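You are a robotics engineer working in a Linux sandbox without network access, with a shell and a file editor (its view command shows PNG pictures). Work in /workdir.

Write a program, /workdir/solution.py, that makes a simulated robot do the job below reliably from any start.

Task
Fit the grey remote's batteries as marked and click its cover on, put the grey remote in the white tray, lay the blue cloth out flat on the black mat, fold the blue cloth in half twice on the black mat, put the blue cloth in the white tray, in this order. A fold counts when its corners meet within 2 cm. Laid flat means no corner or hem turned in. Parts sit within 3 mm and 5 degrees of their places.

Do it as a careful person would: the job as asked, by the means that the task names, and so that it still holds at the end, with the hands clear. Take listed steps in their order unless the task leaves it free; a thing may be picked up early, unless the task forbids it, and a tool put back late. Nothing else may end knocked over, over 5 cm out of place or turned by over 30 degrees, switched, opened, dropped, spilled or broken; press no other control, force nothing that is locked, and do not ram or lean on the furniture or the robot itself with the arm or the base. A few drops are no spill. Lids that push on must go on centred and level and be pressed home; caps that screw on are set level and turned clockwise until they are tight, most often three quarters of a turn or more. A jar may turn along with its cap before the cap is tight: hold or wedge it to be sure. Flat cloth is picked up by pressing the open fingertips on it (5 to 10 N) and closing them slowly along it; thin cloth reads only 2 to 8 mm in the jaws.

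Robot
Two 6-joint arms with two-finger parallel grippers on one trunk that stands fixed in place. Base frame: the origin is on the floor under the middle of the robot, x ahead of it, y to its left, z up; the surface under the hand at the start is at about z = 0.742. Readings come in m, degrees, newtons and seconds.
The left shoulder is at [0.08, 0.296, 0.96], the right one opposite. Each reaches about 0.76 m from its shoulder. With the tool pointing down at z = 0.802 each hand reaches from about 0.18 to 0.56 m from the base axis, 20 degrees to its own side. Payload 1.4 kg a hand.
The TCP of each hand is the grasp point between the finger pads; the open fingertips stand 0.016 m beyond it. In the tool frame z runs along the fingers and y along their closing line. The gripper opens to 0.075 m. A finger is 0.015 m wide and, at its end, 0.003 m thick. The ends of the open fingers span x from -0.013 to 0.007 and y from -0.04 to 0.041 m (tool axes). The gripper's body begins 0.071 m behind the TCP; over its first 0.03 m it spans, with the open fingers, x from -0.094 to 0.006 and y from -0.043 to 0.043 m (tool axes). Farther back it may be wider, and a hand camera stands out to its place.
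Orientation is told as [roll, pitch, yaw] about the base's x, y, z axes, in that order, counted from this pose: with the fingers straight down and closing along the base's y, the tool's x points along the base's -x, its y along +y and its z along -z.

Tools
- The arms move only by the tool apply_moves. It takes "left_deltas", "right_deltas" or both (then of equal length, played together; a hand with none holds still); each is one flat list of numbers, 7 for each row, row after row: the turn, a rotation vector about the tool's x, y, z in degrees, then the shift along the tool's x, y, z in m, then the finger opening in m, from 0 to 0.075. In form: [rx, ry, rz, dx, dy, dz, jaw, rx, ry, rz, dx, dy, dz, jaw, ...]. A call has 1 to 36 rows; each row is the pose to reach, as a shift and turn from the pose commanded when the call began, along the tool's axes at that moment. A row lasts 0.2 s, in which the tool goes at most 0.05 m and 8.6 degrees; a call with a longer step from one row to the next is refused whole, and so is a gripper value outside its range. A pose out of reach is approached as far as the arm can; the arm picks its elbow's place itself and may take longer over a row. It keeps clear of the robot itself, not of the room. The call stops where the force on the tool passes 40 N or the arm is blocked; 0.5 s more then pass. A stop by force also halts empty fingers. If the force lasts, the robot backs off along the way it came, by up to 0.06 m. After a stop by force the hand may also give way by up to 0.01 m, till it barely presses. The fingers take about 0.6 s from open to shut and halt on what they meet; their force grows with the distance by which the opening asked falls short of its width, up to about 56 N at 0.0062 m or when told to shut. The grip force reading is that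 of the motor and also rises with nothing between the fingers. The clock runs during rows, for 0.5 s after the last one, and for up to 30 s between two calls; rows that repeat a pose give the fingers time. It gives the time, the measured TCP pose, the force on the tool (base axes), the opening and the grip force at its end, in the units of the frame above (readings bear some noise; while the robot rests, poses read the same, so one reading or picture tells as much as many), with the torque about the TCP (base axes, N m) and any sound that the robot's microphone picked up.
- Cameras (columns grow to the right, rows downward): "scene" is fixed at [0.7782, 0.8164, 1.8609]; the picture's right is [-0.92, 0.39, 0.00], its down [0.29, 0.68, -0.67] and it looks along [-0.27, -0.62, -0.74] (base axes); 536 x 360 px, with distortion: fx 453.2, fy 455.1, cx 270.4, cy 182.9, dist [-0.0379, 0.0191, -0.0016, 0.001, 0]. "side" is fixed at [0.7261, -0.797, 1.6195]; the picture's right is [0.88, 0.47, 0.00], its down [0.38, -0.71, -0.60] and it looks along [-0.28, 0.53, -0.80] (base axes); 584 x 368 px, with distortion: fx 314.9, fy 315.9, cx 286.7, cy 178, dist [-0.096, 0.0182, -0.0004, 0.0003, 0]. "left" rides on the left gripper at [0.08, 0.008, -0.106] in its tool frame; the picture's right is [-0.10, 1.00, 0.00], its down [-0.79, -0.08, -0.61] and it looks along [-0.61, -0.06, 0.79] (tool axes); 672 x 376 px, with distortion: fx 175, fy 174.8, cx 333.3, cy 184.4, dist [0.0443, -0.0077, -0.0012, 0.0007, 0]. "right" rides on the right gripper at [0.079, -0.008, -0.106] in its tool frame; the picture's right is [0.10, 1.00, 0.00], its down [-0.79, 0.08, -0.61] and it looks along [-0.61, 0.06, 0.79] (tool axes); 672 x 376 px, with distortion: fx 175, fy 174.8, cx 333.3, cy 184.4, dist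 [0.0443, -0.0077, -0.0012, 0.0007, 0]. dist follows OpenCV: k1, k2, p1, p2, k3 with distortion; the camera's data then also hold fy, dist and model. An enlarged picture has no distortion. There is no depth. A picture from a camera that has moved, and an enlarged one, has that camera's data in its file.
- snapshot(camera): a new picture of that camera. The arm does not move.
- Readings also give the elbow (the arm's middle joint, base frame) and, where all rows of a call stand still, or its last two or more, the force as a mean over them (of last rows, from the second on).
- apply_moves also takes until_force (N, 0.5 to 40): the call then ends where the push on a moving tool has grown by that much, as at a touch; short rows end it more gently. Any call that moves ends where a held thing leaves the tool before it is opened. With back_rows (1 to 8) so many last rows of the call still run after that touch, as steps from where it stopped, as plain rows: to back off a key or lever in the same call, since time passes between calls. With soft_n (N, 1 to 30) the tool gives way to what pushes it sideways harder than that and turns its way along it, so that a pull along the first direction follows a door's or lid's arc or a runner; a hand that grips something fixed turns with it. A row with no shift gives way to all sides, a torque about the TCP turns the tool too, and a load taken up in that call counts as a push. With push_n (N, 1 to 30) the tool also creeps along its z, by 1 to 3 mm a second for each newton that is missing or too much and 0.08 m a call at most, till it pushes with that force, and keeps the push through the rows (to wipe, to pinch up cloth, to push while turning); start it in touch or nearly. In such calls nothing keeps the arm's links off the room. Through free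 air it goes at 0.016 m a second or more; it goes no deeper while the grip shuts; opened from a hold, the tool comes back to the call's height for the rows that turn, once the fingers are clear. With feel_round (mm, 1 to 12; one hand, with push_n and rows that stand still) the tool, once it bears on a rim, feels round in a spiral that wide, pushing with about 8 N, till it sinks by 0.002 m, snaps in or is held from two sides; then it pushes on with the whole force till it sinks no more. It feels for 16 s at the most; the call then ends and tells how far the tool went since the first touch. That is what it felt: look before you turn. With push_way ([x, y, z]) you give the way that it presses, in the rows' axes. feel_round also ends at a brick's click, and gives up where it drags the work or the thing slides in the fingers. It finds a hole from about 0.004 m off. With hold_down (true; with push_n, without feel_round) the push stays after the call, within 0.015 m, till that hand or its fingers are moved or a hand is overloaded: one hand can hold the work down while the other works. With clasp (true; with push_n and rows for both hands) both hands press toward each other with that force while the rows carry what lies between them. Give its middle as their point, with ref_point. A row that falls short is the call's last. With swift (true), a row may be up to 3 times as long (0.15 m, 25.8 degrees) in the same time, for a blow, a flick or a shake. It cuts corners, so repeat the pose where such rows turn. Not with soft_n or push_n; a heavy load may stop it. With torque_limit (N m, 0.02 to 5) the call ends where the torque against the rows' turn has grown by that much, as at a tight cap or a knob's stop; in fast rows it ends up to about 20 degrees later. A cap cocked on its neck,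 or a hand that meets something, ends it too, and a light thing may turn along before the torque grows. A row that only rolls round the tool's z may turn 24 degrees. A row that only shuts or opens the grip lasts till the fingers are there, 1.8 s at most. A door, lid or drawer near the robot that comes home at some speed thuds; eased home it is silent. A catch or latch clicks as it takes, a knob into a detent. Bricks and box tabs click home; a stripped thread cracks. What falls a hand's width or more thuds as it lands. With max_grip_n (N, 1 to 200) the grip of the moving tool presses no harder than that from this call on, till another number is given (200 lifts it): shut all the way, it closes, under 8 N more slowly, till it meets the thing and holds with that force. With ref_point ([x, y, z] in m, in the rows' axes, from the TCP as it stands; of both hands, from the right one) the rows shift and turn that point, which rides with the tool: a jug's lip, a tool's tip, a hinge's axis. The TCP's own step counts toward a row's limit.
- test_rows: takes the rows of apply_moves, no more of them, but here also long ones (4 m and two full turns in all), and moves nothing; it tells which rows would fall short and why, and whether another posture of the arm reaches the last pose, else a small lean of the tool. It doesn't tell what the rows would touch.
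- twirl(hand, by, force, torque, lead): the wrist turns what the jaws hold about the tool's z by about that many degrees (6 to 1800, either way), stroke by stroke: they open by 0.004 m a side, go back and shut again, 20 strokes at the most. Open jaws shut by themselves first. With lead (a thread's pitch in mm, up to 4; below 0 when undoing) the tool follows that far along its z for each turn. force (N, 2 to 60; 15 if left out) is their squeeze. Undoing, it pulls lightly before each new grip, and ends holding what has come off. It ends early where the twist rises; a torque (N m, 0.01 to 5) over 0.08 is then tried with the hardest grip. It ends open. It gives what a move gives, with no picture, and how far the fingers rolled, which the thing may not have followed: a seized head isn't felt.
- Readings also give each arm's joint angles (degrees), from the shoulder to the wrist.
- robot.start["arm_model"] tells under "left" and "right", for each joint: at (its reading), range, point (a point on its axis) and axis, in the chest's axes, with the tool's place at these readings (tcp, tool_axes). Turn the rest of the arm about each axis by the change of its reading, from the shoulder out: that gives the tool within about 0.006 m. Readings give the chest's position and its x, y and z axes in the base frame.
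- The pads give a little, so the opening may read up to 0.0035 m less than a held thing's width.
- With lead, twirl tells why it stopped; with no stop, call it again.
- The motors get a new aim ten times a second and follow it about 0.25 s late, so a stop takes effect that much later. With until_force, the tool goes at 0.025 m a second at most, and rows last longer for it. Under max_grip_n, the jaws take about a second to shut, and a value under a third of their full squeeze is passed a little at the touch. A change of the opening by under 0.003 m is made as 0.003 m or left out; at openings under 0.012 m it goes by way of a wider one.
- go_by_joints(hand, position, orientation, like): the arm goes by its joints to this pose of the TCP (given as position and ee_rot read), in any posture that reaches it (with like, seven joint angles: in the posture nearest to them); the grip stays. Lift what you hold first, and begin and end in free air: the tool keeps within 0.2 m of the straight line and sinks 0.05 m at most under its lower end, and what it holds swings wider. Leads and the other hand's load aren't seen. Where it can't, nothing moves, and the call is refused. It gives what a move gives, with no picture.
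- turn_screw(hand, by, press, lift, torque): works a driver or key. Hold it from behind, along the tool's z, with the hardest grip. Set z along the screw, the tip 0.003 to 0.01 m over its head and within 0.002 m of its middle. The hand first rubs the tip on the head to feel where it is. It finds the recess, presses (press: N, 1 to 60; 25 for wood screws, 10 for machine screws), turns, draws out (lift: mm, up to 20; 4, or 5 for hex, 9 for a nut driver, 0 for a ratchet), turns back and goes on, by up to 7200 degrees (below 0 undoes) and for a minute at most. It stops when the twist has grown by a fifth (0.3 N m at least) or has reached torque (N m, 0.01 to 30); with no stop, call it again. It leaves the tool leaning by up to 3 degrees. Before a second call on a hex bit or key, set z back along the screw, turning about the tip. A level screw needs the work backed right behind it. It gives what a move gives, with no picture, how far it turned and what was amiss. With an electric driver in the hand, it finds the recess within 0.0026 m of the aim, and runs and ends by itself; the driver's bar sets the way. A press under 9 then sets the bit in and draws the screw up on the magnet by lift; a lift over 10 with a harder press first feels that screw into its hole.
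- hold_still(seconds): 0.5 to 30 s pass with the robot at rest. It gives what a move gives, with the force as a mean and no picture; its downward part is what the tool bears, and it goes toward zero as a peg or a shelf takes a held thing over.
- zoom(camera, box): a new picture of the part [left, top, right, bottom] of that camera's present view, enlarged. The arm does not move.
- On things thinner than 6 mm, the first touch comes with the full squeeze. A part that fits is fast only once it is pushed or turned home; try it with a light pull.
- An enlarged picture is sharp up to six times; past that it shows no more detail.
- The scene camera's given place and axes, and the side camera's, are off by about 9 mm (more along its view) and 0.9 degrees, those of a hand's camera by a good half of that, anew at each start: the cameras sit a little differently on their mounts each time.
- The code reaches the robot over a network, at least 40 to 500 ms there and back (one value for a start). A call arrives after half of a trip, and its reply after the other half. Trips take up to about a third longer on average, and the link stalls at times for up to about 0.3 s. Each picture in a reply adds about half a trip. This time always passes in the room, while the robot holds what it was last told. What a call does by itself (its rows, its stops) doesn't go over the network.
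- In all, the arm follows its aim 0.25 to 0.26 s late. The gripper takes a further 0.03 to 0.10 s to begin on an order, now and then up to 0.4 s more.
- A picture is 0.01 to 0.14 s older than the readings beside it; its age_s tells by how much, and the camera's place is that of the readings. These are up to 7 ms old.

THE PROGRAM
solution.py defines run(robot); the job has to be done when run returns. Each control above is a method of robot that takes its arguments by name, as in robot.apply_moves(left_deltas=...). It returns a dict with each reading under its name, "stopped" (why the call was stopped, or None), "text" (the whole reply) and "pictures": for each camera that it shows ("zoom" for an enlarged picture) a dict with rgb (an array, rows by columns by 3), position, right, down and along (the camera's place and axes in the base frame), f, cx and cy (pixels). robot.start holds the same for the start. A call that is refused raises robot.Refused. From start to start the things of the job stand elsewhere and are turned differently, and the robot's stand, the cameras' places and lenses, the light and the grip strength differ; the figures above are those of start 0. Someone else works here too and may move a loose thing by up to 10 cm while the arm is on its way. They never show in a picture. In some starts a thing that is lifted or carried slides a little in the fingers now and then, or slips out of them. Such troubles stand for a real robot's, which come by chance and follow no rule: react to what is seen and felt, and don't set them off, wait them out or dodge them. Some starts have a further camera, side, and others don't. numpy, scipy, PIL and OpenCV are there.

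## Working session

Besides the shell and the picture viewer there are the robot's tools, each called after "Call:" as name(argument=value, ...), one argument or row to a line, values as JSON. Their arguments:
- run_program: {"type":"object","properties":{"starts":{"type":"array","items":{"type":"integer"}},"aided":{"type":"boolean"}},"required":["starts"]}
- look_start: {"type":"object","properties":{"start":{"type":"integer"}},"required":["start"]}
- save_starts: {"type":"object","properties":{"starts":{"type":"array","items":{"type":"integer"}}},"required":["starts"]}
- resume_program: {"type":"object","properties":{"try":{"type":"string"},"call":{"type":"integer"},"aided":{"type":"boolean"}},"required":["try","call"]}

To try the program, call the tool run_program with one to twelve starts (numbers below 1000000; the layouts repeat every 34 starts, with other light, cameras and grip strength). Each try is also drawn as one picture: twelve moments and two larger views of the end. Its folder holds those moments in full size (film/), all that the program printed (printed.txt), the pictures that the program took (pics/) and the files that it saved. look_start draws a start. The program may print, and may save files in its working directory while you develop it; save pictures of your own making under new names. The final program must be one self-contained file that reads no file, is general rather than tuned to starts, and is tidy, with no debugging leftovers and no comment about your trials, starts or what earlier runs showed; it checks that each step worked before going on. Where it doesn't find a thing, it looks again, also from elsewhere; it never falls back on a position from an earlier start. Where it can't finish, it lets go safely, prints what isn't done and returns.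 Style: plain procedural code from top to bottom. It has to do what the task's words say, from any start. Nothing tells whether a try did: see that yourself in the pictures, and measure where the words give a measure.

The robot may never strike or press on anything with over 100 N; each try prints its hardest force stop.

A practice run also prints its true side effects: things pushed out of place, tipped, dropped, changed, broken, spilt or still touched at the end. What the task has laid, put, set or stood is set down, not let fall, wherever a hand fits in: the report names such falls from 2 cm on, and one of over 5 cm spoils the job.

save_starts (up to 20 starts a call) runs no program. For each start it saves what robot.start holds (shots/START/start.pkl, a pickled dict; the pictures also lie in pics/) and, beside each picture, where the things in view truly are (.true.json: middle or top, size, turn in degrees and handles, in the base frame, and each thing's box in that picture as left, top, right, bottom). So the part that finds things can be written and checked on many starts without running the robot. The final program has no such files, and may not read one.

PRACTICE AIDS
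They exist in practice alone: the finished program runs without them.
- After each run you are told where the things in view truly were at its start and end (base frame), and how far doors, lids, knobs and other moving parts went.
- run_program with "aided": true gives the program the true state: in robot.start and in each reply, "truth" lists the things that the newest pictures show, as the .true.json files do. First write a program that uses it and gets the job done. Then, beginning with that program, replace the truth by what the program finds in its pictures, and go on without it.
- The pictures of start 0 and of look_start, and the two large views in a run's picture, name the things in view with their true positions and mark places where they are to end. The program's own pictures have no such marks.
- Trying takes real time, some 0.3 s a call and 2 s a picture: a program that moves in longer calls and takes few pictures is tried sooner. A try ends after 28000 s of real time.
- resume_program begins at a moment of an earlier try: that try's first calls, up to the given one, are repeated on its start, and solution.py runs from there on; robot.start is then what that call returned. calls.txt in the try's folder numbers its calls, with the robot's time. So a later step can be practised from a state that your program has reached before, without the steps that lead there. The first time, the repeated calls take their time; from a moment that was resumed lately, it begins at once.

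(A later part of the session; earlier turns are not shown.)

```bash
cd /workdir; wc -l src/*.py dev/*.py; cat src/10_arm.py src/20_motion.py
```

```text
   245 src/10_arm.py
   224 src/20_motion.py
   306 src/30_camera.py
   217 src/40_parts.py
   484 src/50_remote.py
   229 dev/c0.py
    43 dev/cal1.py
    47 dev/cal2.py
    16 dev/cal3.py
    65 dev/dbg.py
    13 dev/e1.py
    19 dev/e2.py
    18 dev/e3.py
    29 dev/e4.py
    19 dev/e5.py
    17 dev/e6.py
     9 dev/e7.py
    36 dev/e8.py
    11 dev/e9.py
    18 dev/kin.py
   112 dev/lib0.py
    11 dev/m.py
    18 dev/mont.py
     7 dev/off.py
    13 dev/summ.py
    29 dev/t.py
    20 dev/t2.py
  2275 total
"""Fit the remote's batteries and cover, then spread, fold and stow the cloth.

Poses are 4 x 4 matrices in the base frame, lengths are metres and angles degrees.
"""
from types import SimpleNamespace

import cv2
import numpy as np
from scipy.ndimage import map_coordinates
from scipy.optimize import least_squares
from scipy.spatial.transform import Rotation

HANDS = ("left", "right")
SIDE = {"left": 1, "right": -1}
OTHER = {"left": "right", "right": "left"}
X, Y, Z = np.eye(3)

MAT_Z = 0.742
TABLE_Z = 0.740
MAT_SIZE = 0.42
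TIP = 0.016  # the fingertips stand this far beyond the TCP
OPEN = 0.075

S = SimpleNamespace()  # what is known about the robot and the room during one run


class Failed(Exception):
    """A step cannot be done as planned."""


# ---------------------------------------------------------------- geometry

def unit(v):
    return np.asarray(v, float) / (np.linalg.norm(v, axis=-1, keepdims=True) + 1e-12)


def wrap(angle, period=360):
    return (angle + period / 2) % period - period / 2


def heading(v):
    return np.degrees(np.arctan2(v[1], v[0]))


def way(angle):
    return np.array([np.cos(np.radians(angle)), np.sin(np.radians(angle)), 0.0])


def at_height(point, z):
    return np.array([point[0], point[1], z])


def shift(*offset):
    pose = np.eye(4)
    pose[:3, 3] = np.ravel(offset)
    return pose


def turn(axis, angle):
    """Rotation about the x (0), y (1) or z (2) axis."""
    c, s = np.cos(np.radians(angle)), np.sin(np.radians(angle))
    i, j = (axis + 1) % 3, (axis + 2) % 3
    pose = np.eye(4)
    pose[i, i], pose[i, j], pose[j, i], pose[j, j] = c, -s, s, c
    return pose


def twist(vector):
    pose = np.eye(4)
    pose[:3, :3] = cv2.Rodrigues(np.radians(np.asarray(vector, float)))[0]
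    return pose


def twist_of(pose):
    return Rotation.from_matrix(pose[:3, :3]).as_rotvec(degrees=True)


def nudge(step):
    """Pose from three shifts in mm and a rotation vector in degrees."""
    return shift(np.asarray(step[:3]) / 1000) @ twist(step[3:6])


def inv(pose):
    return np.linalg.inv(pose)


def carry(pose, points):
    return np.asarray(points) @ pose[:3, :3].T + pose[:3, 3]


def place(pose):
    return pose[:3, 3].copy()


def yaw_of(pose):
    return heading(pose[:3, 0])


def moved_to(pose, point):
    return shift(point - place(pose)) @ pose


def between(a, b, part):
    turned = a @ twist(twist_of(inv(a) @ b) * part)
    return moved_to(turned, place(a) + (place(b) - place(a)) * part)


def tool(point, yaw=0.0, lean=0.0, towards=None):
    """Tool pose with the fingers down, their tips swung by `lean` in the direction `towards`."""
    axis = np.cross(way(yaw if towards is None else towards), Z)
    return shift(point) @ twist(axis * lean) @ turn(2, yaw) @ turn(1, 180)


def by_tips(pose):
    """The TCP pose that puts the fingertips where `pose` is."""
    return pose @ shift(0, 0, -TIP)


# ---------------------------------------------------------------- kinematics

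SHOULDER = {hand: np.array([0.06, 0.3 * SIDE[hand], 0.96]) for hand in HANDS}
UPPER_ARM, FOREARM, WRIST, HAND = 0.264, (-0.06, 0.245), 0.074, np.array([0.044, 0, 0.1663])
PLATFORM = np.array([[-0.1, -0.44, 0.805], [0.165, 0.44, 0.86]])  # the slab that carries the arms
JOINT_LOW = np.array([-148, -88, 18, -88, 2, -118.0])
JOINT_HIGH = np.array([173, 118, 175, 88, 178, 118.0])
LINK_MASS = (1.2, 0.9, 0.45, 0.4, 0.7)
FLEX = np.array([0, 0.04, 0, 0.33, 0.85, 0.15])  # degrees per N m of load
PLAY = np.array([0.14, 0.03, 0.02, 0.04, 0.07, 0.05])  # backlash between motor and link
STIFFNESS = np.array([80, 80, 80, 10, 10, 10.0])  # N m per radian
FRICTION = np.array([[-0.3, -0.75, -0.9, -0.6, -0.45, -0.5], [0.3, 0.22, 0.45, 0.6, 0.45, 0.5]])  # degrees of lag, down and up
LOAD_FRICTION = np.array([0, 0.11, 0, 0, 0, 0])  # and more per N m of load


def chain(hand, q):
    """Tool pose, and each joint's point and axis, at the joint angles q."""
    side = SIDE[hand]
    a = shift(SHOULDER[hand]) @ turn(2, -side * q[0])
    b = a @ shift(0.02, 0, 0) @ turn(1, q[1])
    c = b @ shift(0, 0, UPPER_ARM) @ turn(1, q[2])
    d = c @ shift(FOREARM[0], 0, FOREARM[1]) @ turn(1, q[3])
    e = d @ shift(0, 0, WRIST) @ turn(0, -side * q[4])
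    pose = e @ turn(1, q[5]) @ turn(0, side * 90) @ shift(HAND)
    points = np.array([link[:3, 3] for link in (a, b, c, d, e, e)])
    axes = np.array([-side * Z, b[:3, 1], b[:3, 1], b[:3, 1], -side * d[:3, 0], e[:3, 1]])
    return pose, points, axes


def forward(hand, q):
    return chain(hand, q)[0]


def inverse(hand, pose):
    """Joint angles for a tool pose, NaN where it is too far away."""
    side = SIDE[hand]
    wrist = carry(pose, -HAND) - SHOULDER[hand]
    azimuth = heading(wrist)
    local = turn(2, -azimuth) @ pose
    pitch = np.arctan2(local[0, 2], local[2, 2]) % (2 * np.pi)
    q5 = np.degrees(np.arccos(np.clip(-side * local[1, 2], -1, 1)))
    x = np.hypot(wrist[0], wrist[1]) - 0.02 - WRIST * np.sin(pitch)
    z = wrist[2] - WRIST * np.cos(pitch)
    lower = np.hypot(*FOREARM)
    cosine = (x * x + z * z - UPPER_ARM ** 2 - lower ** 2) / (2 * UPPER_ARM * lower)
    if abs(cosine) > 1:
        return np.full(6, np.nan)
    bend = np.arccos(cosine)
    q2 = np.degrees(np.arctan2(x, z) - np.arctan2(lower * np.sin(bend), UPPER_ARM + lower * cosine))
    q3 = np.degrees(bend + np.arctan2(-FOREARM[0], FOREARM[1]))
    pitch = np.degrees(pitch)
    rest = (turn(1, pitch) @ turn(0, -side * q5)).T @ local @ turn(0, -side * 90)
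    return np.array([-side * azimuth, q2, q3, pitch - q2 - q3, q5, np.degrees(np.arctan2(rest[0, 2], rest[0, 0]))])


def weight_torque(hand, q):
    pose, points, axes = chain(hand, q)
    centres = [(points[1] + points[2]) / 2, (points[2] + points[3]) / 2, (points[3] + points[4]) / 2,
               points[4] + 0.015 * pose[:3, 2], points[4] + pose[:3, :3] @ [0.005, 0, 0.07]]
    torque = np.zeros(6)
    for link, (centre, mass) in enumerate(zip(centres, LINK_MASS)):
        arm = centre - points[:link + 2]
        torque[:link + 2] += 9.81 * mass * (axes[:link + 2, 1] * arm[:, 0] - axes[:link + 2, 0] * arm[:, 1])
    return torque


def friction(hand, q, rising):
    """By how much each joint's command must lead it, while its angle is rising or falling."""
    more = LOAD_FRICTION * np.abs(weight_torque(hand, q))
    return np.where(rising, FRICTION[1] + more, FRICTION[0] - more)


def footing(hand, errors):
    """How the arm's mount is truly displaced. errors: 6 joint offsets, 6 of the mount, 6 of the camera."""
    return shift(SHOULDER[hand]) @ nudge(errors[6:12]) @ shift(-SHOULDER[hand])


def true_pose(hand, q, errors=None):
    errors = S.errors[hand] if errors is None else errors
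    return footing(hand, errors) @ forward(hand, q + errors[:6] + FLEX * weight_torque(hand, q))


def joints_for(hand, pose):
    """The joint readings at which the tool truly stands at `pose`."""
    errors = S.errors[hand]
    q = inverse(hand, inv(footing(hand, errors)) @ pose)
    return q - errors[:6] - FLEX * weight_torque(hand, q)


def room(hand, pose):
    """Degrees left to the nearest joint limit at a pose; negative if it is out of reach."""
    q = joints_for(hand, pose)
    return -99.0 if np.isnan(q).any() else float(min((q - JOINT_LOW).min(), (JOINT_HIGH - q).min()))


def box_corners(xs, ys, zs):
    return np.array([(x, y, z) for x in xs for y in ys for z in zs], float)


def balls(hand, q):
    """The hand and the links of an arm as balls: rows of centre and radius."""
    pose, points, _ = chain(hand, q)
    body = np.vstack([np.insert(box_corners((-0.078, -0.015), (-0.027, 0.027), (-0.081, -0.125)), 3, 0.021, 1),
                      np.insert(box_corners((-0.052, 0), (-0.024, 0.024), [-0.032]), 3, 0.014, 1),
                      [(0.09, 0, -0.125, 0.02), (0.05, 0, -0.135, 0.014), (-0.044, 0, -0.166, 0.045)]])
    joints = np.vstack([points[0] - 0.08 * Z, points[1:5]])
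    links = np.vstack([np.linspace(a, b, count) for a, b, count in zip(joints, joints[1:], (3, 7, 7, 2))])
    return np.column_stack([carry(pose, body[:, :3]), body[:, 3]]), np.insert(links, 3, 0.04, 1)


def apart(a, b):
    return (np.linalg.norm(a[:, None, :3] - b[:, :3], axis=2) - a[:, 3:] - b[:, 3]).min()


def clearance(hand, pose):
    """How far the hand at a pose stays from the robot's platform, its own arm's foot and the table."""
    q, gaps = joints_for(hand, pose), []
    for body, links in (balls(hand, q), balls(hand, q + S.errors[hand][:6])):
        platform = np.linalg.norm(body[:, :3] - np.clip(body[:, :3], *PLATFORM), axis=1) - body[:, 3]
        gaps += [platform.min(), apart(body, links[:10]), (body[:, 2] - body[:, 3]).min() - MAT_Z]
    return min(gaps)


def reachable(hand, pose, margin=4):
    return room(hand, pose) > margin and clearance(hand, pose) > 0.006


# ---------------------------------------------------------------- motion

def read_pose(hand):
    pose = shift(S.reading[hand + "_position"])
    pose[:3, :3] = Rotation.from_euler("xyz", S.reading[hand + "_ee_rot"], degrees=True).as_matrix()
    return pose @ turn(1, 180)


def note_joints(hand, pose):
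    """Keep the motor angles, and the link angles that trail them by the backlash."""
    q = inverse(hand, pose)
    S.motor[hand] = np.delete(S.reading[hand + "_joint angles"], 2) if np.isnan(q).any() or q[2] < 22 else q
    S.link[hand] = np.clip(S.link.get(hand, S.motor[hand]), S.motor[hand] - PLAY, S.motor[hand] + PLAY)


def note(reply):
    S.reading = reply
    S.heard += [line for line in reply["text"].lower().splitlines() if "sound" in line or "heard" in line]
    for hand in HANDS:
        note_joints(hand, read_pose(hand))
    return reply


def now(hand):
    return true_pose(hand, S.link[hand])


def aim(hand):
    return true_pose(hand, S.goal[hand])


def gap(hand):
    return S.reading[hand + "_finger_gap"]


def rest(seconds):
    note(S.robot.hold_still(seconds=seconds))


def line(hand, poses, step=0.03):
    """Joint angles along straight lines from the present aim through the poses."""
    path, start = [], aim(hand)
    for pose in poses:
        count = int(np.ceil(max(np.linalg.norm(place(pose) - place(start)) / step,
                                np.linalg.norm(twist_of(inv(start) @ pose)) / 7, 1e-6)))
        path += [between(start, pose, k / count) for k in range(1, count + 1)]
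        start = pose
    return track(hand, path)


def track(hand, poses):
    if min(room(hand, pose) for pose in poses) < 1:
        raise Failed(f"the {hand} hand cannot reach {np.round(place(poses[-1]), 3)}")
    return [joints_for(hand, pose) for pose in poses]


def with_friction(hand, path):
    """Commands that lead each joint by its friction, on the side to which it is going."""
    commands, last = [], S.link[hand]
    lead = np.clip(S.command[hand] - last, friction(hand, last, False), friction(hand, last, True))
    for q in path:
        going = np.abs(q - last) > 0.06
        lead = np.where(going, friction(hand, q, q > last), lead)
        last = np.where(going, q, last)
        commands.append(np.clip(last + lead, JOINT_LOW, JOINT_HIGH - 0.5))
    return commands


def play(commands, jaws=None, **options):
    """Send rows of joint commands, for one hand or both; False if the call was stopped."""
    count = max(len(rows) for rows in commands.values())
    rows = {hand: [] for hand in commands}
    last = {hand: S.command[hand] for hand in commands}
    for k in range(count):
        goal = {hand: path[min(k, len(path) - 1)] for hand, path in commands.items()}
        steps = [inv(forward(hand, last[hand])) @ forward(hand, goal[hand]) for hand in commands]
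        parts = int(max(max(np.linalg.norm(place(s)) / 0.045, np.linalg.norm(twist_of(s)) / 8) for s in steps)) + 1
        for hand in commands:
            jaw = (jaws or {}).get(hand, S.jaw[hand])
            jaw = jaw[min(k, len(jaw) - 1)] if np.ndim(jaw) else jaw
            rows[hand] += [(last[hand] + (goal[hand] - last[hand]) * n / parts, jaw) for n in range(1, parts + 1)]
        last = goal
    for first in range(0, len(rows[hand]), 36):
        deltas = {}
        for hand in commands:
            back = inv(forward(hand, S.command[hand]))
            steps = [(back @ forward(hand, q), jaw) for q, jaw in rows[hand][first:first + 36]]
            deltas[hand + "_deltas"] = [float(v) for step, jaw in steps for v in (*twist_of(step), *place(step), jaw)]
        reply = note(S.robot.apply_moves(**deltas, **options))
        short = bool(reply["stopped"]) or "short" in reply["text"]
        for hand in commands:
            S.command[hand], S.jaw[hand] = rows[hand][first:first + 36][-1]
            if short or "push_n" in options:
                S.command[hand], S.goal[hand] = S.motor[hand].copy(), S.link[hand].copy()
                S.unsure.add(hand)
        if short:
            return False
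    return True


def follow(paths, jaws=None, pause=0, **options):
    """Move along joint paths, then stand for `pause` rows."""
    commands = {hand: with_friction(hand, path) for hand, path in paths.items()}
    for hand, path in paths.items():
        S.goal[hand] = path[-1]
    return play({hand: rows + rows[-1:] * pause for hand, rows in commands.items()}, jaws, **options)


def go(hand, *poses, jaw=None, step=0.03, pause=0, **options):
    return follow({hand: line(hand, poses, step)}, None if jaw is None else {hand: jaw}, pause, **options)


def grip(hand, jaw, pause=0, **options):
    return play({hand: [S.command[hand]] * (1 + pause)}, {hand: jaw}, **options)


def bearing(hand, q, force):
    """The joint commands under which the soft arm, standing at q, presses its fingertips on with `force`."""
    pose, points, axes = chain(hand, q)
    give = np.degrees(np.cross(axes, carry(pose, [0, 0, TIP]) - points) @ force / STIFFNESS)
    return q + give + friction(hand, q, give > 0) * np.minimum(np.abs(give), 1) * [1, 1, 1, 0, 0, 0]


def resync(hand):
    """After a stop or a push the commanded pose is not known; in free air, set it anew."""
    if hand in S.unsure:
        pose = forward(hand, S.command[hand])
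        angles = Rotation.from_matrix((pose @ turn(1, 180))[:3, :3]).as_euler("xyz", degrees=True)
        try:
            note(S.robot.go_by_joints(hand=hand, position=place(pose).tolist(), orientation=angles.tolist()))
            S.unsure.discard(hand)
        except S.robot.Refused:
            pass


def swing(hand, pose):
    """Joint angles from the present aim to a pose, evenly in every joint."""
    start, end = S.goal[hand], track(hand, [pose])[0]
    count = int(max(np.linalg.norm(place(pose) - place(aim(hand))) / 0.04, np.abs(end - start).max() / 7.5)) + 1
    return [start + (end - start) * k / count for k in range(1, count + 1)]


def travel(hand, pose, jaw=None, pause=0):
    """Swing to a pose through free air."""
    resync(hand)
    if not follow({hand: swing(hand, pose)}, None if jaw is None else {hand: jaw}, pause):
        raise Failed(f"the {hand} arm was stopped on its way")


def glide(hand, pose, jaw=None, pause=0, **options):
    """Like travel, but with the tool on a straight line, bent outward where the robot itself is in the way."""
    resync(hand)
    path, start = swing(hand, pose), place(aim(hand))
    for k, q in enumerate(path[:-1]):
        station = moved_to(true_pose(hand, q), start + (place(pose) - start) * (k + 1) / len(path))
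        options_here = (shift(out, 0, out / 3) @ station for out in np.arange(0, 0.09, 0.015))
        path[k] = next((joints_for(hand, option) for option in options_here if reachable(hand, option, 1)), q)
    if not follow({hand: path}, None if jaw is None else {hand: jaw}, pause, **options):
        raise Failed(f"the {hand} hand was stopped on its way")


def fingertips(hand):
    return carry(aim(hand), [0, 0, TIP])


def rise(hand, height, jaw=None):
    """Lift the fingertips to at least this height, giving way toward the shoulder at the end of the reach."""
    start = aim(hand)
    up = max(height - fingertips(hand)[2], 0)
    inward = unit(at_height(SHOULDER[hand] - place(start), 0))
    for back in np.arange(0, 0.12, 0.01):
        pose = shift(up * Z + back * inward) @ start
        if room(hand, pose) > 1.5:
            return go(hand, pose, jaw=jaw, step=0.025) if up else True
    return False


def press(hand, force):
    """Push down with this force where the fingertips now stand; 0 eases the push off."""
    S.goal[hand] = S.link[hand].copy()
    start, end = S.command[hand], bearing(hand, S.link[hand], -force * Z)
    return play({hand: [start + (end - start) * part for part in (0.25, 0.5, 0.75, 1, 1)]})


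def settle(hand, pose, within=0.001, tries=6, height=0.0028):
    """Edge the tool to a nearby pose. The heavy joints move in jerks, so the wrist takes out the last millimetres."""
    for _ in range(tries):
        q, off = S.link[hand], place(pose) - place(now(hand))
        turned = twist_of(pose @ inv(now(hand)))
        if np.hypot(*off[:2]) < within and abs(off[2]) < height and np.linalg.norm(turned) < 1.5:
            return True
        if np.hypot(*off[:2]) > 0.004 or abs(off[2]) > height or np.linalg.norm(turned[:2]) > 1.5:
            step = track(hand, [pose])[0] - q
            step[np.abs(step) < [0.1, 0.25, 0.25, 0.15, 0.15, 0.3]] = 0
        else:
            tcp, points, axes = chain(hand, q)
            effect = np.column_stack([np.cross(axes, place(tcp) - points)[:, :2], axes[:, 2] * 0.03])[3:]
            step = np.r_[0, 0, 0, np.degrees(np.linalg.solve(effect.T, [*off[:2], np.radians(turned[2]) * 0.03]))]
            step[np.abs(step) < [0, 0, 0, 0.08, 0.08, 0.3]] = 0
        sign, lag = np.sign(step), S.command[hand] - q
        lead = sign * np.maximum(sign * lag, 0.7 * np.abs(friction(hand, q, step > 0)))
        S.goal[hand] = q + step
        if not play({hand: [np.where(sign, q + 0.9 * step + lead, S.command[hand])] * 2}):
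            return False
    return False


def begin(robot):
    S.__dict__.clear()
    S.robot, S.heard, S.unsure = robot, [], set(HANDS)
    S.motor, S.link, S.lens, S.mount, S.fixed, S.tint = {}, {}, {}, {}, {}, {}
    S.errors = {hand: ERROR_MEAN.copy() for hand in HANDS}
    note(robot.start)
    S.jaw = {hand: min(gap(hand), OPEN) for hand in HANDS}
    S.goal = {hand: S.link[hand].copy() for hand in HANDS}
    S.command = {hand: S.motor[hand].copy() for hand in HANDS}
    for name, picture in robot.start["pictures"].items():
        S.lens[name], S.tint[name] = lens_of(picture), np.ones(3, np.float32)
        if name in HANDS:
            S.mount[name] = inv(read_pose(name)) @ given_pose(picture)
        else:
            S.fixed[name] = given_pose(picture)
```

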